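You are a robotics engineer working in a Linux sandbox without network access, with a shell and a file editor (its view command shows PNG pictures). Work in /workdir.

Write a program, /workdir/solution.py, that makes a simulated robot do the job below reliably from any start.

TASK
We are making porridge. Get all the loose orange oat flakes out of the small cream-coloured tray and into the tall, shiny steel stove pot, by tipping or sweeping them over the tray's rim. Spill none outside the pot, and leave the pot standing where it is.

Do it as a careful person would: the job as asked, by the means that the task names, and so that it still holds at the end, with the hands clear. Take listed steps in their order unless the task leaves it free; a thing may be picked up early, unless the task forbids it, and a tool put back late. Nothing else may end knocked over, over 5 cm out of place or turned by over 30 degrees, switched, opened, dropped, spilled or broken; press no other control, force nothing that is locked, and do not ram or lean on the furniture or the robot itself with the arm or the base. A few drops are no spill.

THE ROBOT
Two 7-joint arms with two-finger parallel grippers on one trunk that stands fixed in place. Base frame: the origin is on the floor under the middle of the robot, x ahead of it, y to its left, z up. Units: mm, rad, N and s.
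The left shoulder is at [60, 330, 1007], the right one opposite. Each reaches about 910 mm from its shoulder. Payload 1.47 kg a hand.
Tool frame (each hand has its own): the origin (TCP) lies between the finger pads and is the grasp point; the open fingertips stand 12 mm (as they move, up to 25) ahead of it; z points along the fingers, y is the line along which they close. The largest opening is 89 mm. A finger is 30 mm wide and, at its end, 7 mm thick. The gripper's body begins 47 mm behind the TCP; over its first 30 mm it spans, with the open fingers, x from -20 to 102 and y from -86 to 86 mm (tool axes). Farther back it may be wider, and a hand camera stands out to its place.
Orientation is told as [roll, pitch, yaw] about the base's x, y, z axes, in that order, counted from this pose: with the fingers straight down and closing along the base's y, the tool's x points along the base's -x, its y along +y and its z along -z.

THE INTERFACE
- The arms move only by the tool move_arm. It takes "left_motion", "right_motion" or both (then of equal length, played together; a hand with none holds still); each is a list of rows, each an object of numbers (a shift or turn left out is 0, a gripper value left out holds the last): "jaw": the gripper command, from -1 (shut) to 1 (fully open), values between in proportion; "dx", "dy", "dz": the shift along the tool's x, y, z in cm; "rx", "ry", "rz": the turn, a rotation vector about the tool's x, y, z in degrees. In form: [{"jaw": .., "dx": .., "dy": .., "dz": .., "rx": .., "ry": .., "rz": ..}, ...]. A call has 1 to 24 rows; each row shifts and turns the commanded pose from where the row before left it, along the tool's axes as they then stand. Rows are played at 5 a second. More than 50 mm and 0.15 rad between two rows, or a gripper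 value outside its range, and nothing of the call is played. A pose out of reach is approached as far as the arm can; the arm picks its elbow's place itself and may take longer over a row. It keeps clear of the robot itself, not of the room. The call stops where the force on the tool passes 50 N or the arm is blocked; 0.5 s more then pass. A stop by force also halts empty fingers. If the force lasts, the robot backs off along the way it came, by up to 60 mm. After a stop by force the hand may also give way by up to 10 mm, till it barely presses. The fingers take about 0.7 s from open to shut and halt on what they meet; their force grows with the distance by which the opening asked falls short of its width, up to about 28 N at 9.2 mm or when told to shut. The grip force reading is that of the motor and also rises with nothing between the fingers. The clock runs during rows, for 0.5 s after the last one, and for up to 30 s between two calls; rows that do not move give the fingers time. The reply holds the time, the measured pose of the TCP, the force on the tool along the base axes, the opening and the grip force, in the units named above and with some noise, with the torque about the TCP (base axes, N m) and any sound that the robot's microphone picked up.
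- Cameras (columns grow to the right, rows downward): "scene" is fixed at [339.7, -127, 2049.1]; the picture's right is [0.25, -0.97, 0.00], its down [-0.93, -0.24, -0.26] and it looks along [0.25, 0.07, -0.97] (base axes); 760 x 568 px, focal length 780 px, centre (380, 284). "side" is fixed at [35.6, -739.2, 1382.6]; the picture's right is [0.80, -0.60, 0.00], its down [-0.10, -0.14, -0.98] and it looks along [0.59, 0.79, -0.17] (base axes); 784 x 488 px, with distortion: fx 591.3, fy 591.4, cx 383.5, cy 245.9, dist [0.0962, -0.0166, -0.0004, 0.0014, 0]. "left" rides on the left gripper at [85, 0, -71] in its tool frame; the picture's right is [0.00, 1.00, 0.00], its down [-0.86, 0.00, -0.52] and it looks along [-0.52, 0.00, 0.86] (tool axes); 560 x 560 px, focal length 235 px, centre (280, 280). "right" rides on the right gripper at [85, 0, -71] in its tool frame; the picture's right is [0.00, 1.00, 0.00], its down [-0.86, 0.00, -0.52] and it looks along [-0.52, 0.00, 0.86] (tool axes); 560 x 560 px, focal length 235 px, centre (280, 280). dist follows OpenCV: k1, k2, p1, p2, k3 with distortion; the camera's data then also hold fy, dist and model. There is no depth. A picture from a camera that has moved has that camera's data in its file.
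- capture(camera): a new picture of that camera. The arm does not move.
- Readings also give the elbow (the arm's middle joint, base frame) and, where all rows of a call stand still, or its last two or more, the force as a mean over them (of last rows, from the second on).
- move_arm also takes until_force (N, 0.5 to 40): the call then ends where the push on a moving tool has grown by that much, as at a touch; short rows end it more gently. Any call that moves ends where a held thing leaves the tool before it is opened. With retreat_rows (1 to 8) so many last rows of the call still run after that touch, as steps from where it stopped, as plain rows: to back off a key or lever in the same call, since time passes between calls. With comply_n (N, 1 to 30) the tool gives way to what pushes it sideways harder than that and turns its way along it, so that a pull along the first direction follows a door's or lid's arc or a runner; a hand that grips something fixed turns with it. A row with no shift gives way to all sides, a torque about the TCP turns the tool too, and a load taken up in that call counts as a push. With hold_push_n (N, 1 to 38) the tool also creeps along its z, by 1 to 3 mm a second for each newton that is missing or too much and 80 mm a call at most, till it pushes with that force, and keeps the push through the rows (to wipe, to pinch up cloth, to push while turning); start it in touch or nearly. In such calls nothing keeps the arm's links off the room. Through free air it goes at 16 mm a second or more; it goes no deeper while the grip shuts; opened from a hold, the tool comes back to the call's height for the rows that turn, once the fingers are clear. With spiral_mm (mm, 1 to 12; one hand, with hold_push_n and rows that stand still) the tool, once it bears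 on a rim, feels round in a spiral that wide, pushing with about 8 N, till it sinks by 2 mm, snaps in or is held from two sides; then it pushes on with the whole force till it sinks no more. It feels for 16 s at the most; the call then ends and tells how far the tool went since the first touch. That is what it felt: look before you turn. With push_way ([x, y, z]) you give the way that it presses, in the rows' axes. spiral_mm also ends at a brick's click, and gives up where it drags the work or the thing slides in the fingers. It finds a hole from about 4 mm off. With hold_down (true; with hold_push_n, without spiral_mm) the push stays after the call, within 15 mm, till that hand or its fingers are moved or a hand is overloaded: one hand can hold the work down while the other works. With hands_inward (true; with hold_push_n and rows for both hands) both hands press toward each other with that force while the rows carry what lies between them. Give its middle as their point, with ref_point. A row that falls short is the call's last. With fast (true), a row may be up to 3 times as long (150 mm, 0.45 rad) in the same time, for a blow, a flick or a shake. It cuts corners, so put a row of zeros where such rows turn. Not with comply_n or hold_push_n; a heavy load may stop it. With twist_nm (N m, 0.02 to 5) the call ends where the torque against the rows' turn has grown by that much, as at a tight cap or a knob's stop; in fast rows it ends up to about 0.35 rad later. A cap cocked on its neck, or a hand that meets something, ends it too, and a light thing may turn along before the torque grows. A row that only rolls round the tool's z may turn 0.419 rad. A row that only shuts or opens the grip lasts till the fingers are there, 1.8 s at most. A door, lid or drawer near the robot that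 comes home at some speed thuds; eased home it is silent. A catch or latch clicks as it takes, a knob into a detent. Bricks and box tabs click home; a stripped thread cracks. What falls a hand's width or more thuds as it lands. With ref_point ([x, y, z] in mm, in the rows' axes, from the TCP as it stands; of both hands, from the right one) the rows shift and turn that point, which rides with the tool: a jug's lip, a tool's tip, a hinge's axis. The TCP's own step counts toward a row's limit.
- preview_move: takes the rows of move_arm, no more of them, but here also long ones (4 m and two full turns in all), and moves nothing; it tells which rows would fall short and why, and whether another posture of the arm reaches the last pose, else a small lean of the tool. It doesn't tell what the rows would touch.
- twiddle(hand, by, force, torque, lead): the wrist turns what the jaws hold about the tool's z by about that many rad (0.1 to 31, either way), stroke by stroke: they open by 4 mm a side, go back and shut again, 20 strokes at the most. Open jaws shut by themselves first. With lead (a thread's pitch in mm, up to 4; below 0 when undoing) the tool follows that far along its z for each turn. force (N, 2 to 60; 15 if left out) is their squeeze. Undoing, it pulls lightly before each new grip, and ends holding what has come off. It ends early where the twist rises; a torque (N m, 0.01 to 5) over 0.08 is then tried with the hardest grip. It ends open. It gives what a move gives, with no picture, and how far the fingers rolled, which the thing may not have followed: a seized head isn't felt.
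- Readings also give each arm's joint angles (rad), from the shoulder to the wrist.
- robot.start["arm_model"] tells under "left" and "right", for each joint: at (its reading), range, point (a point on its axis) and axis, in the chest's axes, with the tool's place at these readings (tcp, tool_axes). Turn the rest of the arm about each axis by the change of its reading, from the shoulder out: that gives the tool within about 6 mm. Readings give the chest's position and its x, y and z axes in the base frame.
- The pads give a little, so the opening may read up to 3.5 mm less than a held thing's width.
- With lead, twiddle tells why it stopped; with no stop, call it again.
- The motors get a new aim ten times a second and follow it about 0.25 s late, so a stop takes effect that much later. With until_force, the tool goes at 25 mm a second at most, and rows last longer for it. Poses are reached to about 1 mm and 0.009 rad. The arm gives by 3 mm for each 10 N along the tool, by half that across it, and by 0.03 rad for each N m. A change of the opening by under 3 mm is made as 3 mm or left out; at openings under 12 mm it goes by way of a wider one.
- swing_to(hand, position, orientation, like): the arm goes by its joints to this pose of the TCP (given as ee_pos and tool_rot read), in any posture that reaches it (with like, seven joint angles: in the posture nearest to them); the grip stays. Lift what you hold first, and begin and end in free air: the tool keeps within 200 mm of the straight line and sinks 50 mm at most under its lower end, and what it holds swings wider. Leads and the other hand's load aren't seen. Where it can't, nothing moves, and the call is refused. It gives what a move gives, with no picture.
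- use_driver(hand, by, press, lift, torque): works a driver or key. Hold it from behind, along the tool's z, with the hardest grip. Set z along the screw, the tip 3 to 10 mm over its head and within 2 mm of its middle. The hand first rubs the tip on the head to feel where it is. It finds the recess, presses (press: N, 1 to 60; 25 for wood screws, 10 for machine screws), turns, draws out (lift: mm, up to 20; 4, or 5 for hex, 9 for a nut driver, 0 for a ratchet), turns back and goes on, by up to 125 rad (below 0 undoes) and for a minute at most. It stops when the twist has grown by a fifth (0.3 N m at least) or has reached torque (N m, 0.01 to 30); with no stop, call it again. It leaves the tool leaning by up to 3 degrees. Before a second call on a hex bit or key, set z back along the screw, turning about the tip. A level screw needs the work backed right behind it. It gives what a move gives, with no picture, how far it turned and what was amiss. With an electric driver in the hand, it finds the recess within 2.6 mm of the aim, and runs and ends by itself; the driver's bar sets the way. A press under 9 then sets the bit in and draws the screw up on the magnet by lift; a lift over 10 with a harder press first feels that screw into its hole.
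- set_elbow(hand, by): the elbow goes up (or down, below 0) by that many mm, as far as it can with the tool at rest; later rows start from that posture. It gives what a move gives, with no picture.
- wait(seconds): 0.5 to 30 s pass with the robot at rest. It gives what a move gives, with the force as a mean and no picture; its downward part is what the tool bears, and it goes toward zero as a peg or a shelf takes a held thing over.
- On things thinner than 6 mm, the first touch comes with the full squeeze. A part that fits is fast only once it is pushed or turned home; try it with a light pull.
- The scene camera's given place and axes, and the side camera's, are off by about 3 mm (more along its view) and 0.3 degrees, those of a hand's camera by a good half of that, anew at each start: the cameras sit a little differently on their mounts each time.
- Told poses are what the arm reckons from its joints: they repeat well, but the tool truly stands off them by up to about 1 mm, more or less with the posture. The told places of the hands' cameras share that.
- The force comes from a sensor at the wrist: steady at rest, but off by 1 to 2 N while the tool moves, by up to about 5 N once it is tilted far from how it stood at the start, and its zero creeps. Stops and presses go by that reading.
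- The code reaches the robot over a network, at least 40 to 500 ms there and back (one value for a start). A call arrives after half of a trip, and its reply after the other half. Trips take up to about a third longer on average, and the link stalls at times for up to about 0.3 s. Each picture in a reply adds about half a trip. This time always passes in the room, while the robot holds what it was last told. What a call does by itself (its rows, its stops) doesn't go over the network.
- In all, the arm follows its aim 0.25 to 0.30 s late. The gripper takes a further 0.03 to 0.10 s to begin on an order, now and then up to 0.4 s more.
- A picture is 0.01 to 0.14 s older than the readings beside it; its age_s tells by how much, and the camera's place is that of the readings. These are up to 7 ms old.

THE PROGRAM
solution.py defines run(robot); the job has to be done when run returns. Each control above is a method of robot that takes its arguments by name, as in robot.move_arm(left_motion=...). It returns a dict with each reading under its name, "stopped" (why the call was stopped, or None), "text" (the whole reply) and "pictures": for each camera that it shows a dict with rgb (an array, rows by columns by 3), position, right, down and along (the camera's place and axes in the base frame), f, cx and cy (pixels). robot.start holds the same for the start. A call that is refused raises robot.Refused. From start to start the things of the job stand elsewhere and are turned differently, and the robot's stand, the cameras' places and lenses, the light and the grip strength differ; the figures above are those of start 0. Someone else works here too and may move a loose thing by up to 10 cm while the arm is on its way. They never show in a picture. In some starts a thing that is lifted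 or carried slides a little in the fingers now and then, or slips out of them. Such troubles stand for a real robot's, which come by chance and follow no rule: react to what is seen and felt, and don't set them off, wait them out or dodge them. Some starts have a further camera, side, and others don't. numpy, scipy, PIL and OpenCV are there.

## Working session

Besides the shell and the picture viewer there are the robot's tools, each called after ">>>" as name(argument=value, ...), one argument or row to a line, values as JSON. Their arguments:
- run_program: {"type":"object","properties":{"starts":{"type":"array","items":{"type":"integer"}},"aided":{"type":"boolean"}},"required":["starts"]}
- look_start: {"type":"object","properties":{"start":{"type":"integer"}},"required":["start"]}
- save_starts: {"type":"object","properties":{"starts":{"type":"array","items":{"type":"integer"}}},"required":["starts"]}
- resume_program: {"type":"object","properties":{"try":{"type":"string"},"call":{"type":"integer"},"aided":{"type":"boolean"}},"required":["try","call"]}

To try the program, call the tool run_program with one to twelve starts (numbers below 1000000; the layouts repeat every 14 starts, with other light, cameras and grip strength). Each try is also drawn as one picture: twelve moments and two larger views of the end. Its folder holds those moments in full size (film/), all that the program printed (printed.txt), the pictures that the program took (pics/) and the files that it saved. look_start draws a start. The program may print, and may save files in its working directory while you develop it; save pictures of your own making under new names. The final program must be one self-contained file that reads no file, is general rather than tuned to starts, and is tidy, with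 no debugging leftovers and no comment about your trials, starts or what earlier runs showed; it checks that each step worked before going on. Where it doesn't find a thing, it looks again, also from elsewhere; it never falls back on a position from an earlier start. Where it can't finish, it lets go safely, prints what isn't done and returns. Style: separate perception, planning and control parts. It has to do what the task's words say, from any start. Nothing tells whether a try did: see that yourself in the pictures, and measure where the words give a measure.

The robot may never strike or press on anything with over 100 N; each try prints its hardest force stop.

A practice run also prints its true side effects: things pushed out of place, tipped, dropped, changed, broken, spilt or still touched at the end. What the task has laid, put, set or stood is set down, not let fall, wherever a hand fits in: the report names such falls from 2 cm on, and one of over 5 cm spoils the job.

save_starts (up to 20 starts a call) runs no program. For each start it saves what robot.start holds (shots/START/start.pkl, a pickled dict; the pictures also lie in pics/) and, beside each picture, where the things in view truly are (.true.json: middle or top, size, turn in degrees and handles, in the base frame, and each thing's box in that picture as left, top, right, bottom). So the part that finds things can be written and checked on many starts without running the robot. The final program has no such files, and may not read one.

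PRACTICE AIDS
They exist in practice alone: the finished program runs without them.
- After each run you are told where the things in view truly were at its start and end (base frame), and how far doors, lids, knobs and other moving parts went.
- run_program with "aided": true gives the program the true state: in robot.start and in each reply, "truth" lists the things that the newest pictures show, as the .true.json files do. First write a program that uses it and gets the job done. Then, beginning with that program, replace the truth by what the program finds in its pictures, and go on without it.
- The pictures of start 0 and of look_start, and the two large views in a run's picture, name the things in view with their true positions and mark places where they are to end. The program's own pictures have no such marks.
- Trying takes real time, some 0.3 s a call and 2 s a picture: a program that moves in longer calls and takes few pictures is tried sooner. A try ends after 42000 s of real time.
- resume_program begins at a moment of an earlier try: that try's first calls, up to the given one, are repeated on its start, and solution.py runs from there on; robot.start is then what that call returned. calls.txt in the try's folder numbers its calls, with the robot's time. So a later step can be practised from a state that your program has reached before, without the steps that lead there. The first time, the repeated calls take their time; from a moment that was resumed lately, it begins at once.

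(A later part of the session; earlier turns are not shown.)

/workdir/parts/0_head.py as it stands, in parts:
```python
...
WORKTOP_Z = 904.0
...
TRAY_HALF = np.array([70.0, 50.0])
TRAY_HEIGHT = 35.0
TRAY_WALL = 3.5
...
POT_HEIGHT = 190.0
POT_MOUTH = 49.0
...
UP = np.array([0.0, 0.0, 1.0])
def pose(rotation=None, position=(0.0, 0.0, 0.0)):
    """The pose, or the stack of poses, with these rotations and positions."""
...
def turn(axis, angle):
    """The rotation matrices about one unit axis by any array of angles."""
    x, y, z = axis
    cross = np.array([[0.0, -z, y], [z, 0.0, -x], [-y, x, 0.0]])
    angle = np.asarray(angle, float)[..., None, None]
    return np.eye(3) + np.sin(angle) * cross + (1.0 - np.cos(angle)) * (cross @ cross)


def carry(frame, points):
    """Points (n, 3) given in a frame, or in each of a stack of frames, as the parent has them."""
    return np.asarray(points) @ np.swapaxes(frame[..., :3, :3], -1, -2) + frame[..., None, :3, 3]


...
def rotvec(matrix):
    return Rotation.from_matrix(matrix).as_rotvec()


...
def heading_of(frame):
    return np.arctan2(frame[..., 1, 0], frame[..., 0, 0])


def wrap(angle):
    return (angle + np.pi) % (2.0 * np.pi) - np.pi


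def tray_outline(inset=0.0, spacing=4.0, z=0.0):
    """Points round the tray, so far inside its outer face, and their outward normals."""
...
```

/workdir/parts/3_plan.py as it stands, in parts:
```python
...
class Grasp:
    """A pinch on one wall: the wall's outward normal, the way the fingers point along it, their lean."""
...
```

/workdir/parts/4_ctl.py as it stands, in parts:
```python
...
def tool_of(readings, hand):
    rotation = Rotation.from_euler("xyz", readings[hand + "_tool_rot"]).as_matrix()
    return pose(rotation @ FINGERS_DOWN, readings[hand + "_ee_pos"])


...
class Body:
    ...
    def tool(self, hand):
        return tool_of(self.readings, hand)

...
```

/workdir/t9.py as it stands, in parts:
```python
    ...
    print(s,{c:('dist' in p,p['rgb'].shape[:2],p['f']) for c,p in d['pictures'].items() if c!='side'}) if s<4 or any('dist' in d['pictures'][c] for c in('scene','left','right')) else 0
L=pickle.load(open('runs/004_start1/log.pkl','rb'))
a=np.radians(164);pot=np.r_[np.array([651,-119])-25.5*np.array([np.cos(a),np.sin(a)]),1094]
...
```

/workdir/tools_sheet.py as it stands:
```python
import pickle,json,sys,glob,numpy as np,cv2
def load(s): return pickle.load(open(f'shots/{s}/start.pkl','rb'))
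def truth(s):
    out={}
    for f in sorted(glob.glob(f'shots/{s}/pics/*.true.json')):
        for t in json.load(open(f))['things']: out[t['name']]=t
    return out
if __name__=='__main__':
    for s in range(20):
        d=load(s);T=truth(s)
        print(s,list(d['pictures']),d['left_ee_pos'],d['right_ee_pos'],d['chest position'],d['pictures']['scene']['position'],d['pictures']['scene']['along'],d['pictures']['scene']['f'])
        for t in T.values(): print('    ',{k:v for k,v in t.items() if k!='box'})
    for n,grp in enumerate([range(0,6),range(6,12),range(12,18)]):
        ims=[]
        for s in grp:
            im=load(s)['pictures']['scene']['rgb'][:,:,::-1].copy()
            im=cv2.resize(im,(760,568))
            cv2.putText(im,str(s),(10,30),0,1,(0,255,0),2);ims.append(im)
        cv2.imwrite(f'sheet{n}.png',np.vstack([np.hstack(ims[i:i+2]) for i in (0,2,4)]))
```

View /workdir/v.png

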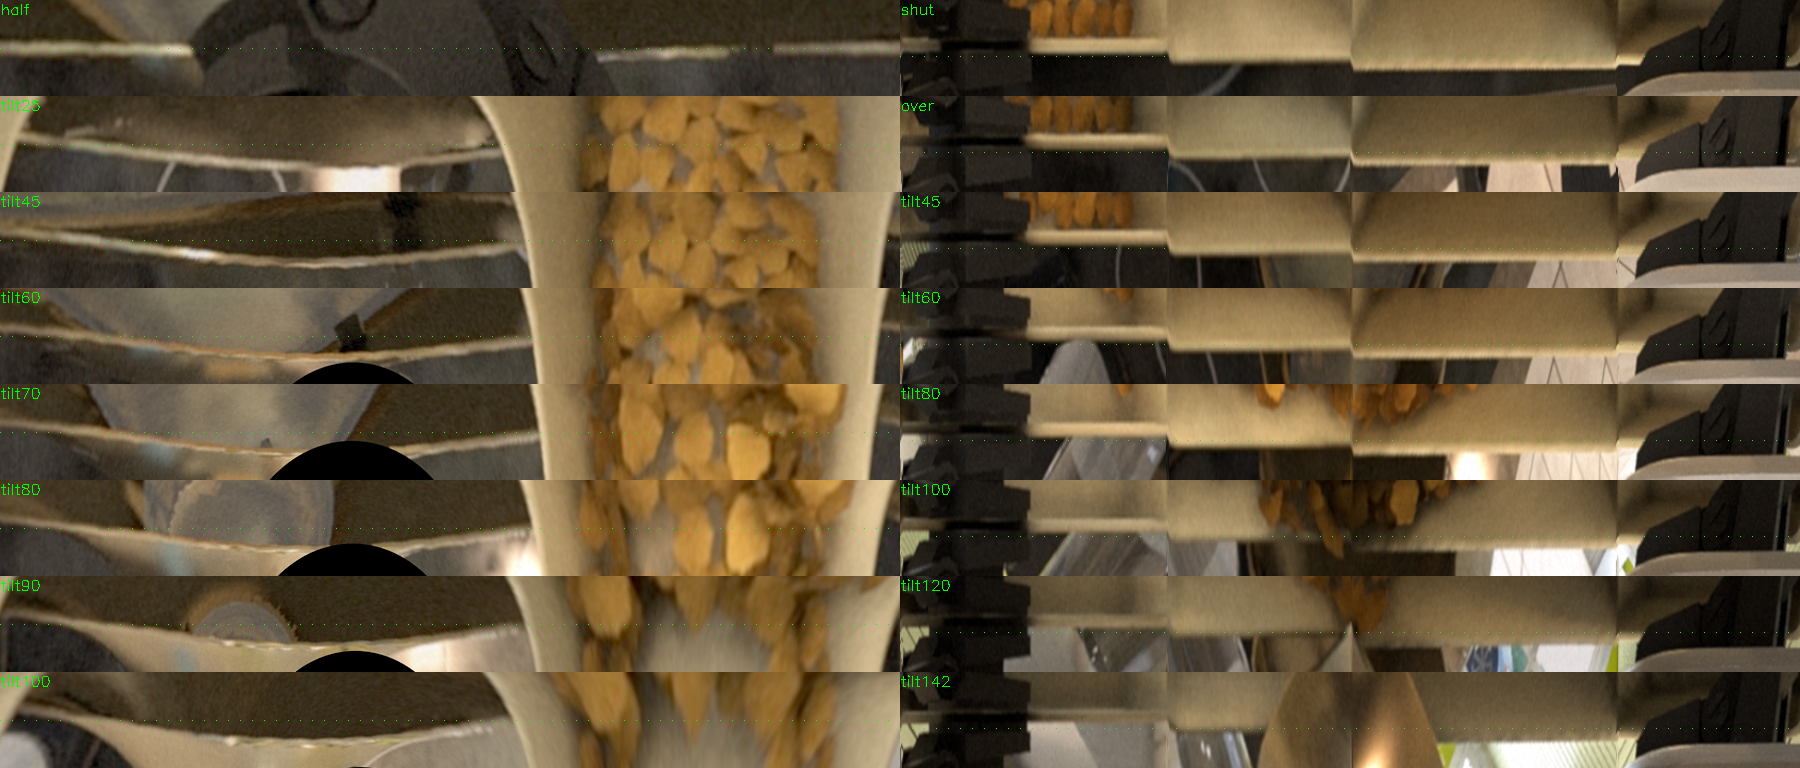

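```bash
cd /workdir; cat > parts/1_perc.py <<'E'
# ======================================================================================
# Perception
# ======================================================================================

# The part of the worktop that is searched: x and y of the cells of a view from above.
CELL = 2.0
GRID_X = np.arange(380.0, 1160.0, CELL)
GRID_Y = np.arange(-560.0, 520.0, CELL)

# The hob's cooking rings, counted from the middle of its front edge.
RING_RADIUS = 86.0
RING_CENTRES = np.array([(130.0, 146.0), (130.0, -146.0), (380.0, 146.0), (380.0, -146.0)])


def box_corners(x, y, z):
    return np.array(list(product(x, y, z)), float)


def hand_shapes(opening):
    """Convex parts of the hand that its own camera sees, in the tool's frame."""
    shapes = [box_corners((-25, 33), (-60, 60), (-62, -44))]
    for side in (-1.0, 1.0):
        face = side * opening / 2.0
        shapes.append(box_corners((-18, 18), (face - 2.5 * side, face + 11.0 * side), (-30, 27)))
        shapes.append(box_corners((-18, 18), (face - 2.5 * side, face + 19.0 * side), (-45, 4)))
        shapes.append(np.vstack([box_corners((-14, 14), (face, face + 30.0 * side), (-45, -22)),
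                                 box_corners((-14, 14), (25.0 * side, face + 58.0 * side), (-62, -55))]))
    return shapes


class View:
    """A picture with the geometry of its camera, and which of its pixels show the room."""

    def __init__(self, picture):
        self.frame = pose(np.c_[picture["right"], picture["down"], picture["along"]], picture["position"])
        self.focal = np.array([picture["f"], picture.get("fy", picture["f"])])
        self.centre = np.array([picture["cx"], picture["cy"]]) - 0.5
        self.distortion = picture.get("dist")
        self.colour = np.log(cv2.GaussianBlur(picture["rgb"].astype(np.float32), (0, 0), 0.7) + 15.0)
        self.shade = self.colour.mean(2)
        self.free = np.zeros(self.shade.shape, np.float32)
        self.free[3:-3, 3:-3] = 1.0
        self.tool = None

    def project(self, points):
        local = (points - self.frame[:3, 3]) @ self.frame[:3, :3]
        flat = np.clip(local[..., :2] / np.maximum(local[..., 2:], 1.0), -20.0, 20.0)
        if self.distortion is not None:
            square = np.minimum((flat ** 2).sum(-1, keepdims=True), 2.0)
            flat = flat * (1.0 + self.distortion[0] * square + self.distortion[1] * square ** 2)
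        return flat * self.focal + self.centre

    def hide(self, points):
        """Leave out the pixels that a convex thing with these corners covers."""
        cv2.fillConvexPoly(self.free, cv2.convexHull(self.project(points).round().astype(np.int32)), 0.0)

    @staticmethod
    def sample(image, pixels):
        flat = pixels.reshape(-1, 2).astype(np.float32)
        padded = np.pad(flat, ((0, -len(flat) % 1024), (0, 0))).reshape(-1, 1024, 2)
        values = cv2.remap(image, padded, None, cv2.INTER_LINEAR)
        return values.reshape(-1, *image.shape[2:])[:len(flat)].reshape(pixels.shape[:-1] + image.shape[2:])

    def sees(self, pixels):
        return self.sample(self.free, pixels) > 0.99

    def from_above(self, z):
        """The shade of the level plane at this height on the search grid, and where it is seen."""
        x, y = np.meshgrid(GRID_X, GRID_Y, indexing="ij")
        pixels = self.project(np.stack([x, y, np.full(x.shape, z)], -1))
        return self.sample(self.shade, pixels), self.sees(pixels)


def moved(image, cells):
    """The image read so many cells (down, right) further on."""
    shift = np.array([[1.0, 0.0, -cells[1]], [0.0, 1.0, -cells[0]]])
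    return cv2.warpAffine(image, shift, image.shape[::-1])


def ring_votes(view, z, radius, width):
    """For each cell, how much of a thin bright ring round it is seen at this height, from 0 to 1."""
    shade, seen = view.from_above(z)
    seen = cv2.erode(seen.astype(np.float32), np.ones((5, 5)))
    votes = np.zeros_like(shade)
    angles = np.linspace(0.0, np.pi, 24, endpoint=False)
    for angle in angles:
        out = np.array([np.cos(angle), np.sin(angle)])
        along = np.array([-out[1], out[0]])
        line = sum(moved(shade, along * step) for step in (-1.5, 0.0, 1.5)) / 3.0
        inner, outer = line - moved(line, -out * width / CELL), line - moved(line, out * width / CELL)
        ridge = np.maximum(np.minimum(inner, outer) + 0.15 * (inner + outer) - 0.015, 0.0)
        ridge = ridge / (ridge + 0.08) * seen
        votes += moved(ridge, out * radius / CELL) + moved(ridge, -out * radius / CELL)
    return votes / (2.0 * len(angles))


def peak(scores):
    """The x and y of the best cell, and its score."""
    i, j = np.unravel_index(np.argmax(scores), scores.shape)
    return np.array([GRID_X[i], GRID_Y[j]]), float(scores[i, j])


def find_hob(views):
    """The middle of the hob's front edge, from its rings, or None."""
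    total = 0.0
    for view in views:
        votes = ring_votes(view, WORKTOP_Z, RING_RADIUS, 5.0)
        total = total + ndimage.maximum_filter(sum(moved(votes, centre / CELL) for centre in RING_CENTRES), 4)
    place, score = peak(cv2.GaussianBlur(total, (0, 0), 1.5))
    DEBUG.update(hob=score)
    return np.r_[place, WORKTOP_Z] if score > 1.0 else None


def find_pot(view, allowed):
    """The middle of the pot's mouth, to a cell's width, or None; allowed marks the cells where it may be."""
    votes = ring_votes(view, WORKTOP_Z + POT_HEIGHT, POT_MOUTH, 3.5)
    place, score = peak(np.where(allowed, votes - cv2.GaussianBlur(votes, (0, 0), 8.0), 0.0))
    x, y = np.meshgrid(GRID_X, GRID_Y, indexing="ij")
    DEBUG.update(pot=score, pot2=peak(np.where(allowed & (np.hypot(x-place[0],y-place[1])>25), votes - cv2.GaussianBlur(votes, (0, 0), 8.0), 0.0))[1])
    return np.r_[place, WORKTOP_Z + POT_HEIGHT] if score > 0.1 else None


def standing_tray(x, y, heading):
    return pose(turn(UP, heading), np.stack(np.broadcast_arrays(x, y, WORKTOP_Z + TRAY_HEIGHT), -1))


def find_tray(view, allowed):
    """The pose of the tray where it stands on the worktop, to a cell's width, or None."""
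    shade, seen = view.from_above(WORKTOP_Z + TRAY_HEIGHT)
    seen = cv2.erode(seen.astype(np.float32), np.ones((5, 5)))
    headings = np.radians(np.arange(0.0, 180.0, 3.0))
    half = TRAY_HALF - TRAY_WALL / 2.0
    sides = []
    for heading in headings:
        out = np.array([np.cos(heading), np.sin(heading)])
        ridge = 2.0 * shade - moved(shade, out * 4.0 / CELL) - moved(shade, -out * 4.0 / CELL)
        ridge = np.clip(ridge, -0.3, 0.6) * seen
        along = np.array([-out[1], out[0]]) / CELL
        stretch = sum(moved(ridge, along * step) for step in (-8.0, -4.0, 0.0, 4.0, 8.0)) / 5.0
        sides.append([np.sqrt(np.maximum(sum(moved(stretch, along * step) for step in steps) / len(steps), 0.0))
                      for steps in ((-30.0, -10.0, 10.0, 30.0), (-50.0, -30.0, -10.0, 10.0, 30.0, 50.0))])
    best = (0.0, None)
    for k, heading in enumerate(headings):
        length = np.array([np.cos(heading), np.sin(heading)]) / CELL
        width = np.array([-length[1], length[0]])
        ends, flanks = sides[k][0], sides[(k + len(headings) // 2) % len(headings)][1]
        four = [moved(ends, s * half[0] * length) for s in (-1, 1)] + [moved(flanks, s * half[1] * width) for s in (-1, 1)]
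        place, score = peak(np.where(allowed, (sum(four) - np.maximum.reduce(four)) / 3.0, 0.0))
        if score > best[0]:
            best = (score, standing_tray(*place, heading))
    DEBUG.update(tray=best[0])
    return best[1] if best[0] > 0.3 else None


E
cat > dev.py <<'E'
import time,pickle,json,glob,sys
DEBUG={}
for f in ['0_head','1_perc','2_kin','3_plan','4_ctl']: exec(compile(open(f'/workdir/parts/{f}.py').read(),f,'exec'))
from tools_sheet import load,truth
OFF={0:(530,-39),1:(530,-39),2:(625,-85),3:(530,-90),4:(578,10),5:(630,-90),6:(533,-77),7:(580,-32),8:(530,17),9:(537,-92),10:(578,-78),11:(578,-34),12:(535,-87),13:(578,5)}
def true_things(s):
    T=truth(s);t=T['steel stove pot'];a=np.radians(t['yaw'])
    pot=np.r_[np.array(t['centre'][:2])-25.5*np.array([np.cos(a),np.sin(a)]),1094]
    t=T['nut tray'];return pose(turn(UP,np.radians(t['yaw'])),t['centre'][:2]+[939]),pot
def start_views(d):
    V={}
    for c in ('scene','left','right'):
        v=View(d['pictures'][c])
        if c!='scene':
            v.tool=tool_of(d,c)
            for sh in hand_shapes(d[c+'_gripper_width']): v.hide(carry(v.tool,sh))
        V[c]=v
    return V
E
cat > t10.py <<'E'
from dev import *
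import dev
X,Y=np.meshgrid(GRID_X,GRID_Y,indexing='ij')
for s in map(int,sys.argv[1:]):
    d=load(s);tray,pot=true_things(s);V=start_views(d)
    t0=time.time();hob=find_hob(V.values());t1=time.time()
    allowed=(X>hob[0])&(X<hob[0]+400)&(abs(Y-hob[1])<380)
    out=f'{s} hob {hob[:2]} {OFF[s%14]} {DEBUG["hob"]:.2f}'
    for c,v in V.items():
        p=find_pot(v,allowed);t2=time.time();t=find_tray(v,allowed)
        out+=f' | {c[0]} pot {None if p is None else (p-pot)[:2].round()} {DEBUG["pot"]:.2f}/{DEBUG["pot2"]:.2f} tray {None if t is None else np.r_[(t-tray)[:2,3],np.degrees(wrap(2*(heading_of(t)-heading_of(tray)))/2)].round()} {DEBUG["tray"]:.2f}'
    print(out,round(t1-t0,1),round(time.time()-t2,1))
E
python3 t10.py $(seq 0 19)
```

```text
0 hob [530. -36.] (530, -39) 3.93 | s pot [-0. -4.] 0.54/0.18 tray [-3. -5. -2.] 0.66 | l pot [ -6. 334.] 0.21/0.20 tray [-5. -1.  1.] 0.60 | r pot [4. 2.] 0.27/0.19 tray None 0.24 0.3 0.6
1 hob [532. -36.] (530, -39) 2.61 | s pot [-4. -4.] 0.44/0.14 tray [-2. -2.  0.] 0.71 | l pot [-30. 244.] 0.17/0.15 tray [ 0. -2.  0.] 0.55 | r pot [0. 2.] 0.20/0.15 tray None 0.25 0.3 0.6
2 hob [630. -84.] (625, -85) 3.17 | s pot [-7.  0.] 0.36/0.14 tray [-6. -3.  0.] 0.71 | l pot [-63. 294.] 0.19/0.17 tray [-4.  1.  0.] 0.60 | r pot [-1. -2.] 0.17/0.15 tray None 0.22 0.3 0.6
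3 hob [532. -86.] (530, -90) 3.73 | s pot [-1. -3.] 0.63/0.19 tray [-1. -2.  1.] 0.69 | l pot [-95. 217.] 0.17/0.09 tray [ 3. -2. -2.] 0.50 | r pot [-5. -1.] 0.21/0.15 tray None 0.23 0.3 0.7
4 hob [580.  16.] (578, 10) 2.01 | s pot [-7. -7.] 0.37/0.15 tray [-3. -8.  0.] 0.70 | l pot [-63. 259.] 0.15/0.14 tray [-1.  0.  0.] 0.41 | r pot [-5.  3.] 0.30/0.18 tray None 0.27 0.3 0.6
5 hob [634. -84.] (630, -90) 2.89 | s pot [ 3. -3.] 0.37/0.15 tray [ 0. -3.  2.] 0.70 | l pot [-39. 351.] 0.19/0.18 tray [-2.  3.  2.] 0.52 | r pot [-53. 251.] 0.16/0.16 tray [ 0.  3. -1.] 0.35 0.3 0.6
6 hob [532. -84.] (533, -77) 2.80 | s pot [-0.  3.] 0.54/0.13 tray [2. 5. 0.] 0.70 | l pot [ 10. 251.] 0.21/0.13 tray [-6. -3.  0.] 0.58 | r pot [-0. -5.] 0.28/0.15 tray None 0.24 0.3 0.6
7 hob [582. -32.] (580, -32) 2.44 | s pot [1. 3.] 0.52/0.17 tray [-1.  4.  0.] 0.69 | l pot [ 21. 199.] 0.16/0.14 tray [5. 2. 0.] 0.52 | r pot [-1.  1.] 0.32/0.19 tray None 0.25 0.3 0.7
8 hob [530.  18.] (530, 17) 2.94 | s pot [-1.  1.] 0.58/0.19 tray [ 0.  2. -1.] 0.72 | l pot [-95. 219.] 0.20/0.14 tray [-8.  0. -1.] 0.55 | r pot [-9. -1.] 0.24/0.18 tray None 0.23 0.3 0.6
9 hob [534. -88.] (537, -92) 3.32 | s pot [ 6. -5.] 0.48/0.15 tray [ 5. -6.  1.] 0.74 | l pot [  6. 303.] 0.20/0.07 tray [-11.  -6.   1.] 0.32 | r pot [-2.  1.] 0.31/0.19 tray [ 215. -426.   55.] 0.31 0.3 0.6
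10 hob [580. -80.] (578, -78) 3.39 | s pot [-2.  6.] 0.57/0.15 tray [-5.  8. -1.] 0.68 | l pot [-34. 214.] 0.18/0.12 tray [-1.  2.  2.] 0.52 | r pot [-2. -0.] 0.27/0.16 tray None 0.27 0.3 0.6
11 hob [580. -32.] (578, -34) 2.86 | s pot [-4.  2.] 0.53/0.17 tray [-3.  4.  0.] 0.67 | l pot [-44. 184.] 0.17/0.14 tray [-5. -2.  0.] 0.45 | r pot [-4.  2.] 0.28/0.19 tray None 0.25 0.3 0.6
12 hob [536. -84.] (535, -87) 3.54 | s pot [5. 1.] 0.54/0.15 tray [ 6. -1.  0.] 0.63 | l pot [-57. 285.] 0.17/0.13 tray [0. 3. 0.] 0.59 | r pot [-3. -1.] 0.23/0.16 tray None 0.23 0.3 0.6
13 hob [580.  12.] (578, 5) 2.71 | s pot [-2. -6.] 0.44/0.13 tray [-1. -9.  0.] 0.68 | l pot [-52. 254.] 0.16/0.14 tray [-3. -3.  0.] 0.50 | r pot [-4. -0.] 0.30/0.17 tray None 0.24 0.3 0.6
14 hob [530. -38.] (530, -39) 2.48 | s pot [ 2. -4.] 0.44/0.16 tray [-1. -7.  1.] 0.69 | l pot [ -8. 338.] 0.17/0.13 tray [-5.  1. -2.] 0.47 | r pot [-8.  0.] 0.20/0.19 tray None 0.21 0.3 0.6
15 hob [528. -32.] (530, -39) 2.48 | s pot [-6.  2.] 0.43/0.14 tray [-2.  0.  0.] 0.71 | l pot [-30. 244.] 0.19/0.17 tray [-4. -2.  0.] 0.60 | r pot [-10.   4.] 0.32/0.20 tray None 0.25 0.3 0.6
16 hob [638. -82.] (625, -85) 3.70 | s pot [3. 2.] 0.52/0.14 tray [4. 3. 0.] 0.73 | l pot [-59. 302.] 0.16/0.15 tray [2. 3. 0.] 0.52 | r pot [3. 0.] 0.15/0.14 tray None 0.22 0.3 0.6
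17 hob [534. -86.] (530, -90) 3.26 | s pot [ 5. -7.] 0.59/0.18 tray [ 7. -8.  1.] 0.62 | l pot [-97. 213.] 0.21/0.11 tray [-5. -2.  1.] 0.58 | r pot [-1. -1.] 0.20/0.17 tray None 0.22 0.3 0.6
18 hob [582.  16.] (578, 10) 3.39 | s pot [ 1. -2.] 0.48/0.15 tray [-1. -2.  0.] 0.65 | l pot [-63. 254.] 0.14/0.14 tray [-3. -2.  0.] 0.43 | r pot [-1. -0.] 0.31/0.18 tray None 0.29 0.3 0.6
19 hob [626. -86.] (630, -90) 2.65 | s pot [-5. -1.] 0.46/0.14 tray [-6. -3. -1.] 0.70 | l pot [-37. 175.] 0.18/0.18 tray [-4.  1. -1.] 0.47 | r pot [-65. 243.] 0.18/0.15 tray [-8. -3. -1.] 0.32 0.3 0.6
```

>>> save_starts(
  starts=[20,21,22,23,24,25,26,27,28,29,30,31,32,33,34,35,36,37,38,39],
)

```text
shots/20: start.pkl, pics/000_scene.true.json, pics/000_right.true.json, pics/000_left.true.json, pics/000_side.true.json
shots/21: start.pkl, pics/000_scene.true.json, pics/000_right.true.json, pics/000_left.true.json, pics/000_side.true.json
shots/22: start.pkl, pics/000_scene.true.json, pics/000_right.true.json, pics/000_left.true.json, pics/000_side.true.json
shots/23: start.pkl, pics/000_scene.true.json, pics/000_right.true.json, pics/000_left.true.json, pics/000_side.true.json
shots/24: start.pkl, pics/000_scene.true.json, pics/000_right.true.json, pics/000_left.true.json, pics/000_side.true.json
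shots/25: start.pkl, pics/000_scene.true.json, pics/000_right.true.json, pics/000_left.true.json, pics/000_side.true.json
shots/26: start.pkl, pics/000_scene.true.json, pics/000_right.true.json, pics/000_left.true.json, pics/000_side.true.json
shots/27: start.pkl, pics/000_scene.true.json, pics/000_right.true.json, pics/000_left.true.json, pics/000_side.true.json
shots/28: start.pkl, pics/000_scene.true.json, pics/000_right.true.json, pics/000_left.true.json, pics/000_side.true.json
shots/29: start.pkl, pics/000_scene.true.json, pics/000_right.true.json, pics/000_left.true.json, pics/000_side.true.json
shots/30: start.pkl, pics/000_scene.true.json, pics/000_right.true.json, pics/000_left.true.json, pics/000_side.true.json
shots/31: start.pkl, pics/000_scene.true.json, pics/000_right.true.json, pics/000_left.true.json, pics/000_side.true.json
shots/32: start.pkl, pics/000_scene.true.json, pics/000_right.true.json, pics/000_left.true.json, pics/000_side.true.json
shots/33: start.pkl, pics/000_scene.true.json, pics/000_right.true.json, pics/000_left.true.json, pics/000_side.true.json
shots/34: start.pkl, pics/000_scene.true.json, pics/000_right.true.json, pics/000_left.true.json, pics/000_side.true.json
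shots/35: start.pkl, pics/000_scene.true.json, pics/000_right.true.json, pics/000_left.true.json, pics/000_side.true.json
shots/36: start.pkl, pics/000_scene.true.json, pics/000_right.true.json, pics/000_left.true.json, pics/000_side.true.json
shots/37: start.pkl, pics/000_scene.true.json, pics/000_right.true.json, pics/000_left.true.json, pics/000_side.true.json
shots/38: start.pkl, pics/000_scene.true.json, pics/000_right.true.json, pics/000_left.true.json, pics/000_side.true.json
shots/39: start.pkl, pics/000_scene.true.json, pics/000_right.true.json, pics/000_left.true.json, pics/000_side.true.json
```

```bash
cd /workdir; python3 t10.py $(seq 20 39) | cut -d'|' -f1,2
cat > parts/1b_fit.py <<'E'
def nudged(frame, change):
    """The frame, or a stack of them, shifted and turned by (shift, rotation vector) in its own axes."""
    change = np.asarray(change, float)
    return frame @ pose(Rotation.from_rotvec(change[..., 3:]).as_matrix(), change[..., :3])


def tray_silhouette(view, tray):
    """The edge of the tray as this camera sees it: points in the tray's frame and outward normals."""
    points, normals = tray_outline()
    eye = carry(np.linalg.inv(tray), [view.frame[:3, 3]])[0]
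    points[((eye - points) * normals).sum(1) > 0.0, 2] = -TRAY_HEIGHT
    return points, normals


def across(view, points, normals):
    """The pixels of these points and the unit steps in the picture that cross their outline outward."""
    pixels = view.project(points)
    tangent = view.project(points + np.cross(*normals)) - pixels
    step = tangent[..., ::-1] * (1.0, -1.0)
    step *= np.sign(((view.project(points + normals[1]) - pixels) * step).sum(-1, keepdims=True))
    return pixels, step / np.maximum(np.linalg.norm(step, axis=-1, keepdims=True), 1e-9)


def edge_strength(view, pixels, steps, reach):
    """How sharply the colour changes across these pixels, from 0 to 1."""
    change = view.sample(view.colour, pixels - reach * steps) - view.sample(view.colour, pixels + reach * steps)
    change = np.linalg.norm(change, axis=-1)
    return change / (change + 0.3)


def best_offsets(response):
    """Where each row of a response peaks, counted from its middle, and how high."""
    middle = response.shape[1] // 2
    rows = np.arange(len(response))
    at = np.argmax(response[:, 1:-1] * (1.0 - 0.25 * np.linspace(-1.0, 1.0, 2 * middle - 1) ** 2), 1) + 1
    before, top, after = response[rows, at - 1], response[rows, at], response[rows, at + 1]
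    fine = np.clip(0.5 * (after - before) / np.maximum(2.0 * top - before - after, 1e-6), -0.5, 0.5)
    return at - middle + fine, np.where((top >= before) & (top >= after), top, 0.0)


def search_tray(view, candidates):
    """Of a stack of poses, the one whose outline lies best on the edges in the picture."""
    middle = candidates[len(candidates) // 2]
    points, normals = (part[::2] for part in tray_silhouette(view, middle))
    _, steps = across(view, carry(middle, points), (middle[:3, 2], normals @ middle[:3, :3].T))
    pixels = view.project(carry(candidates, points))
    seen = view.sees(pixels)
    scores = (edge_strength(view, pixels, steps, 2.0) * seen).sum(1) / (seen.sum(1) + 8.0)
    return candidates[np.argmax(scores)]


def fit_tray(view, guess, spread):
    """Fit the tray's outline; spread is how far each of its shifts and turns may be from the guess.

    Gives the pose and the share of the outline in view that lies on an edge.
    """
    points, normals = tray_silhouette(view, guess)
    change, support = np.zeros(6), 0.0
    for reach in (9, 5, 3):
        tray = nudged(guess, change)
        pixels, steps = across(view, carry(tray, points), (tray[:3, 2], normals @ tray[:3, :3].T))
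        line = pixels[:, None] + np.arange(-reach, reach + 1.0)[:, None] * steps[:, None]
        offsets, strength = best_offsets(edge_strength(view, line, steps[:, None], 1.0))
        seen = view.sees(line).all(1)
        if seen.sum() < 25:
            return guess, 0.0
        weight = seen * np.clip(strength / 0.4, 0.0, 1.0)

        def misses(trial):
            return ((view.project(carry(nudged(guess, trial), points)) - pixels) * steps).sum(1) - offsets

        change = optimize.least_squares(lambda trial: np.r_[soften(misses(trial)) * weight, trial / spread],
                                        change, x_scale=spread).x
        support = ((np.abs(misses(change)) < 1.2) & (strength > 0.12))[seen].mean()
    return nudged(guess, change), support


def soften(misses):
    """Residuals in pixels, bent so that the far ones count for little."""
    return np.sign(misses) * np.sqrt(np.log1p((misses / 0.7) ** 2))


def locate_standing_tray(view, guess):
    """The standing tray's pose near a guess that may be a centimetre off, or None."""
    shifts, turns = np.arange(-15.0, 15.1, 1.5), np.radians(np.arange(-6.0, 6.1, 1.5))
    changes = [(x, y, 0.0, 0.0, 0.0, angle) for x, y, angle in product(shifts, shifts, turns)]
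    tray, support = fit_tray(view, search_tray(view, nudged(guess, changes)), np.array([5, 5, 3, 0.004, 0.004, 0.05]))
    DEBUG.update(support=support)
    return tray if support > 0.65 else None


def locate_held_tray(view, in_hand):
    """The held tray's pose in the tool's frame, or None; it may have slid between the pads since in_hand."""
    spread = np.array([2.0, 2.0, 2.0, 0.02, 0.02, 0.02])
    tray, support = fit_tray(view, view.tool @ in_hand, spread)
    if support < 0.8:
        shifts, turns = np.arange(-20.0, 20.1, 2.0), np.radians(np.arange(-24.0, 24.1, 1.5))
        slides = [(x, 0.0, z, 0.0, angle, 0.0) for x, z, angle in product(shifts, shifts, turns)]
        slid = fit_tray(view, search_tray(view, nudged(view.tool, slides) @ in_hand), spread)
        tray, support = slid if slid[1] > support + 0.1 else (tray, support)
    DEBUG.update(support=support)
    return np.linalg.inv(view.tool) @ tray if support > 0.6 else None


@dataclass(frozen=True)
class RimSighting:
    """Rays from a hand's camera that meet the pot's rim."""
    frame: np.ndarray
    rays: np.ndarray

    def radii(self, pot, mount):
        """How far from the pot's axis the rays meet the level of its mouth, with the camera off by mount."""
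        eye = carry(self.frame, [mount])[0] - pot
        return np.linalg.norm(eye[:2] - self.rays[:, :2] * eye[2] / self.rays[:, 2:], axis=1)


def sight_rim(view, guess):
    """Trace the pot's rim near a guess that is a few mm off; gives the sighting and the mouth's middle, or None."""
    angles = np.linspace(0.0, 2.0 * np.pi, 120, endpoint=False)
    normals = np.c_[np.cos(angles), np.sin(angles), 0.0 * angles]
    pot, radius = np.array(guess, float), POT_MOUTH
    for reach in (9, 5, 3):
        pixels, steps = across(view, pot + radius * normals, (UP, normals))
        line = pixels[:, None] + np.arange(-reach, reach + 1.0)[:, None] * steps[:, None]
        top, inner, outer = (view.sample(view.shade, line + side * steps[:, None]) for side in (0.0, -3.0, 3.0))
        offsets, strength = best_offsets(np.minimum(top - inner, top - outer) + 0.1 * (2.0 * top - inner - outer))
        seen = view.sees(line).all(1)
        found = seen & (strength > 0.08)
        if found.sum() < 30:
            return None
        flat = (pixels + offsets[:, None] * steps - view.centre) / view.focal
        sighting = RimSighting(view.frame, (np.c_[flat, np.ones(len(flat))] @ view.frame[:3, :3].T)[found])
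        fit = optimize.least_squares(
            lambda p: np.r_[soften(sighting.radii(np.r_[p[:2], pot[2]], np.zeros(3)) - p[2]), (p[2] - POT_MOUTH) / 1.0],
            np.r_[pot[:2], radius]).x
        pot[:2], radius = fit[:2], fit[2]
    close = np.abs(sighting.radii(pot, np.zeros(3)) - radius) < 1.0
    DEBUG.update(rim=(close.sum(), seen.sum(), round(radius, 2)))
    if close.sum() < max(30, 0.55 * seen.sum()) or abs(radius - POT_MOUTH) > 3.0:
        return None
    return RimSighting(view.frame, sighting.rays[close]), pot


E
sed -i "s/'1_perc',/'1_perc','1b_fit',/" dev.py
cat > t11.py <<'E'
from dev import *
np.set_printoptions(suppress=True,precision=2,linewidth=200)
L=pickle.load(open('runs/004_start1/log.pkl','rb'))
tray,pot=true_things(1)
MOUNT=pose(Rotation.from_matrix(np.array([[0,1,0],[-0.8561,0,-0.5167],[-0.5167,0,0.8561]]).T).as_matrix(),[85,0,-71])
g=Grasp(np.array([0,1.,0]),np.array([-1.,0,0]),np.radians(50)).tool
inh=np.linalg.inv(g)
X,Y=np.meshgrid(GRID_X,GRID_Y,indexing='ij')
ims=[];corr=np.zeros(3);S=[]
def d6(a,b):
    m=np.linalg.inv(a)@b;return np.r_[m[:3,3],np.degrees(rotvec(m[:3,:3]))]
for tag,c,p,r in L:
    if c!='right': continue
    v=View(p);v.tool=v.frame@np.linalg.inv(MOUNT)
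    v.frame=v.frame@pose(None,corr)
    for sh in hand_shapes(32 if tag in('raised','hover','down','end') else 3): v.hide(carry(v.tool,sh))
    t0=time.time()
    if tag in('raised','hover','down','end'):
        t=locate_standing_tray(v,nudged(tray,[7,-6,0,0,0,.03]));print(tag,None if t is None else d6(tray,t),DEBUG['support'],round(time.time()-t0,2))
        f=find_tray(v,(X>530)&(X<930));print('    coarse',None if f is None else d6(tray,f),DEBUG['tray'])
    else:
        t=locate_held_tray(v,inh);print(tag,None if t is None else d6(np.linalg.inv(g),t),DEBUG['support'],round(time.time()-t0,2))
        if tag=='shut':
            w=v.tool@t;pt=(w@g)[:3,3]
            e=UP*(939-w[2,3])+v.tool[:3,1]*((v.tool[:3,3]-pt)@v.tool[:3,1]);print('e',e);corr=v.frame[:3,:3].T@e;print(corr)
        if t is not None: inh=t
        t=v.tool@inh
        v.hide(carry(t,box_corners((-73,73),(-53,53),(-35,2))))
    f=find_pot(v,(X>530)&(X<930)&(abs(Y)<400));print('    pot coarse',None if f is None else f-pot,round(DEBUG['pot'],2),round(DEBUG['pot2'],2))
    DEBUG['rim']=None
    s=sight_rim(v,pot+[2,-2,0]);print('    pot',None if s is None else s[1]-pot,DEBUG['rim'])
    if s: S.append((tag,s[0]))
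    im=p['rgb'][:,:,::-1].copy();im[v.free<.5]=im[v.free<.5]*.6+np.array([80,0,0])
    if t is not None:
        for q in v.project(carry(t,tray_silhouette(v,t)[0])): cv2.circle(im,tuple(q.round().astype(int)),1,(0,255,0))
    if s:
        for q in v.project(v.frame[:3,3]+s[0].rays*100): cv2.circle(im,tuple(q.round().astype(int)),1,(0,0,255))
    cv2.putText(im,tag,(5,20),0,.7,(0,255,0),2);ims.append(im)
for use in [('tilt25','tilt45'),('tilt25','tilt60'),('tilt25','tilt60','tilt80'),[t for t,_ in S]]:
  for freeR in (0,1):
    ss=[s for t,s in S if t in use]
    f=optimize.least_squares(lambda p:np.r_[np.concatenate([(s.radii(np.r_[p[:2],1094],p[2:5])-49-p[5]*freeR)/1 for s in ss]),p[2:5]/2,p[5]/2],np.r_[pot[:2],0,0,0,0])
    print(use,f.x[:2]-pot[:2],f.x[2:],np.std(f.fun))
cv2.imwrite('v.png',np.vstack([np.hstack([ims[i] for i in r]) for r in [(0,1,3),(6,8,10),(12,15,17)]]))
E
python3 t11.py
```

```text
20 hob [532. -80.] (533, -77) 3.48 | s pot [2. 3.] 0.55/0.14 tray [-2.  3.  0.] 0.70 
21 hob [582. -36.] (580, -32) 3.60 | s pot [ 3. -1.] 0.46/0.15 tray [-1. -2.  0.] 0.72 
22 hob [530.  16.] (530, 17) 3.56 | s pot [-5.  1.] 0.62/0.18 tray [-4.  0. -1.] 0.72 
23 hob [528. -80.] (537, -92) 2.88 | s pot [-4.  7.] 0.58/0.16 tray [-7.  4.  1.] 0.72 
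24 hob [582. -84.] (578, -78) 3.10 | s pot [-0. -2.] 0.46/0.15 tray [-1. -2.  2.] 0.64 
25 hob [580. -36.] (578, -34) 2.62 | s pot [-0. -4.] 0.40/0.18 tray [ 1. -2.  0.] 0.71 
26 hob [532. -84.] (535, -87) 3.35 | s pot [-3.  3.] 0.51/0.16 tray [-2. -1.  0.] 0.64 
27 hob [582.  14.] (578, 5) 3.61 | s pot [ 4. -2.] 0.48/0.15 tray [ 1. -1.  0.] 0.70 
28 hob [536. -36.] (530, -39) 3.54 | s pot [ 8. -4.] 0.54/0.17 tray [ 7. -3. -2.] 0.67 
29 hob [534. -32.] (530, -39) 2.40 | s pot [-14.   0.] 0.51/0.14 tray [-12.  -4.   0.] 0.71 
30 hob [632. -84.] (625, -85) 2.26 | s pot [5. 2.] 0.47/0.14 tray [8. 7. 0.] 0.73 
31 hob [532. -86.] (530, -90) 4.32 | s pot [ 1. -3.] 0.61/0.18 tray [-1. -4.  1.] 0.72 
32 hob [582.  14.] (578, 10) 2.40 | s pot [ 3. -5.] 0.44/0.15 tray [ 3. -6.  0.] 0.66 
33 hob [632. -86.] (630, -90) 2.74 | s pot [ 3. -5.] 0.39/0.14 tray [ 0. -7. -1.] 0.71 
34 hob [534. -86.] (533, -77) 2.86 | s pot [2. 3.] 0.41/0.14 tray [4. 3. 0.] 0.68 
35 hob [570. -40.] (580, -32) 2.26 | s pot [-9. -7.] 0.56/0.19 tray [-11.  -8.   0.] 0.73 
36 hob [536.  12.] (530, 17) 3.21 | s pot [ 5. -8.] 0.58/0.22 tray [ 6. -6. -1.] 0.72 
37 hob [526. -84.] (537, -92) 2.61 | s pot [-6.  3.] 0.53/0.17 tray [-11.   0.   1.] 0.73 
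38 hob [582. -82.] (578, -78) 2.78 | s pot [4. 2.] 0.43/0.13 tray [1. 4. 2.] 0.72 
39 hob [582. -36.] (578, -34) 3.63 | s pot [-0. -2.] 0.57/0.16 tray [ 1. -2.  0.] 0.70 
raised [0.27 1.21 9.14 0.01 0.03 0.04] 0.8082191780821918 0.05
    coarse [ 0.1 -2.   0.   0.   0.  -0. ] 0.40129002928733826
    pot coarse [ 0.49 -1.97  0.  ] 0.22 0.15
    pot [ 0.89 -4.51  0.  ] (np.int64(46), np.int64(63), np.float64(50.49))
hover [-3.77 -4.77 -1.68  0.03 -0.04  0.31] 0.9247311827956989 0.04
    coarse [ 0.1 -2.   0.   0.   0.  -0. ] 0.4209163188934326
    pot coarse None 0.02 0.02
    pot None None
down [-4.16 -5.14 -0.59  0.01 -0.08  0.34] 0.8924731182795699 0.04
    coarse [-3.89 -2.21  0.    0.    0.   -0.  ] 0.38583412766456604
    pot coarse None 0.0 0.0
    pot None None
shut [ 1.85 -0.11  3.57  0.1  -0.11  0.16] 0.9333333333333333 0.02
e [-0.   -0.03 -4.97]
[0.06 1.6  4.71]
    pot coarse None 0.0 0.0
    pot None None
lift [ 1.73 -0.07 -1.57  0.04 -0.08  0.1 ] 0.8918918918918919 0.16
    pot coarse None 0.0 0.0
    pot None None
up [ 2.72 -0.08 -0.99  0.79 -0.1   0.17] 0.8648648648648649 0.01
    pot coarse [-1.51  4.03  0.  ] 0.24 0.15
    pot [-0.94  1.72  0.  ] (np.int64(44), np.int64(61), np.float64(49.28))
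half [ 2.15 -0.34 -1.23  0.85  0.13 -0.01] 0.7567567567567568 0.1
    pot coarse [-1.51  0.03  0.  ] 0.25 0.14
    pot [-1.83  0.83  0.  ] (np.int64(51), np.int64(52), np.float64(48.73))
over [ 2.05 -0.3  -1.32  0.62  0.07 -0.05] 0.7887323943661971 0.1
    pot coarse [138.49  48.03   0.  ] 0.14 0.14
    pot None None
tilt25 [ 1.62 -0.39 -1.57  0.4   0.28  0.03] 0.8108108108108109 0.01
    pot coarse [-3.51  0.03  0.  ] 0.21 0.15
    pot [-1.77 -0.28  0.  ] (np.int64(45), np.int64(61), np.float64(48.58))
tilt45 [ 2.01 -0.48 -1.36  0.82  0.05  0.05] 0.7702702702702703 0.1
    pot coarse [-1.51  0.03  0.  ] 0.34 0.15
    pot [-2.22  0.2   0.  ] (np.int64(64), np.int64(70), np.float64(48.65))
tilt60 [ 1.98 -0.63 -1.27  0.92  0.06 -0.07] 0.676056338028169 0.12
    pot coarse [-1.51  0.03  0.  ] 0.21 0.13
    pot [-2.11 -0.18  0.  ] (np.int64(58), np.int64(64), np.float64(49.06))
tilt70 [ 1.25 -1.16 -2.08  0.59 -0.06  0.15] 0.7083333333333334 0.11
    pot coarse [-3.51  0.03  0.  ] 0.18 0.11
    pot [-2.34 -0.31  0.  ] (np.int64(52), np.int64(56), np.float64(49.27))
tilt80 [ 1.68 -0.69 -2.04  0.3   0.62  0.12] 0.6527777777777778 0.11
    pot coarse [-3.51  2.03  0.  ] 0.2 0.12
    pot [-2.15 -0.44  0.  ] (np.int64(47), np.int64(58), np.float64(49.55))
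tilt90 [ 1.35 -0.56 -2.54 -0.37  0.55  0.24] 0.6351351351351351 0.12
    pot coarse [-1.51  0.03  0.  ] 0.16 0.11
    pot None None
tilt100 [ 1.1  -0.62 -3.21 -1.11  0.23  0.46] 0.7027027027027027 0.14
    pot coarse [-1.51  0.03  0.  ] 0.21 0.08
    pot None None
tilt110 [ 2.4  -0.49 -2.75 -0.84  0.24  0.39] 0.7297297297297297 0.11
    pot coarse [-3.51  2.03  0.  ] 0.11 0.08
    pot None None
tilt120 [ 3.11 -0.25 -1.6   0.25 -0.09  0.7 ] 0.7297297297297297 0.11
    pot coarse None 0.08 0.08
    pot None None
tilt130 [ 3.31 -1.15 -2.12  1.02  0.35  0.09] 0.6621621621621622 0.12
    pot coarse None 0.08 0.08
    pot None None
tilt142 [ 2.98 -1.85 -2.97  0.81  0.73 -0.29] 0.647887323943662 0.13
    pot coarse None 0.08 0.07
    pot None None
back [ 3.2  -0.77 -1.4   1.26  0.33 -0.19] 0.9154929577464789 0.01
    pot coarse [-1.51  4.03  0.  ] 0.23 0.16
    pot [-1.2  1.7  0. ] (np.int64(40), np.int64(61), np.float64(49.31))
end [0.93 1.05 5.34 0.03 0.01 0.18] 0.7746478873239436 0.03
    coarse [   1.89    2.1     0.     -0.     -0.   -177.  ] 0.3796810209751129
    pot coarse [-1.51  2.03  0.  ] 0.24 0.14
    pot [-1.19  1.52  0.  ] (np.int64(40), np.int64(61), np.float64(49.27))
('tilt25', 'tilt45') [-2.51  2.44] [-0.56 -1.53 -2.05  0.  ] 0.2695015411412334
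('tilt25', 'tilt45') [-2.32  1.99] [-1.12 -1.65 -0.37 -0.5 ] 0.25474796387931226
('tilt25', 'tilt60') [-2.41  2.32] [-0.89 -1.75 -1.62  0.  ] 0.257748456568525
('tilt25', 'tilt60') [-2.31  2.11] [-1.26 -1.87 -0.66 -0.28] 0.25257003880354706
('tilt25', 'tilt60', 'tilt80') [-2.6   3.03] [-1.28 -2.22 -1.85  0.  ] 0.27151550736369884
('tilt25', 'tilt60', 'tilt80') [-2.49  2.81] [-1.74 -2.4  -0.73 -0.33] 0.2661452153910884
['raised', 'up', 'half', 'tilt25', 'tilt45', 'tilt60', 'tilt70', 'tilt80', 'back', 'end'] [ 0.47 -0.68] [ 2.14 -1.01  1.24  0.  ] 1.1181046675601722
['raised', 'up', 'half', 'tilt25', 'tilt45', 'tilt60', 'tilt70', 'tilt80', 'back', 'end'] [ 2.13 -0.18] [ 2.7  -2.5   2.56 -0.37] 1.111965926542651
```

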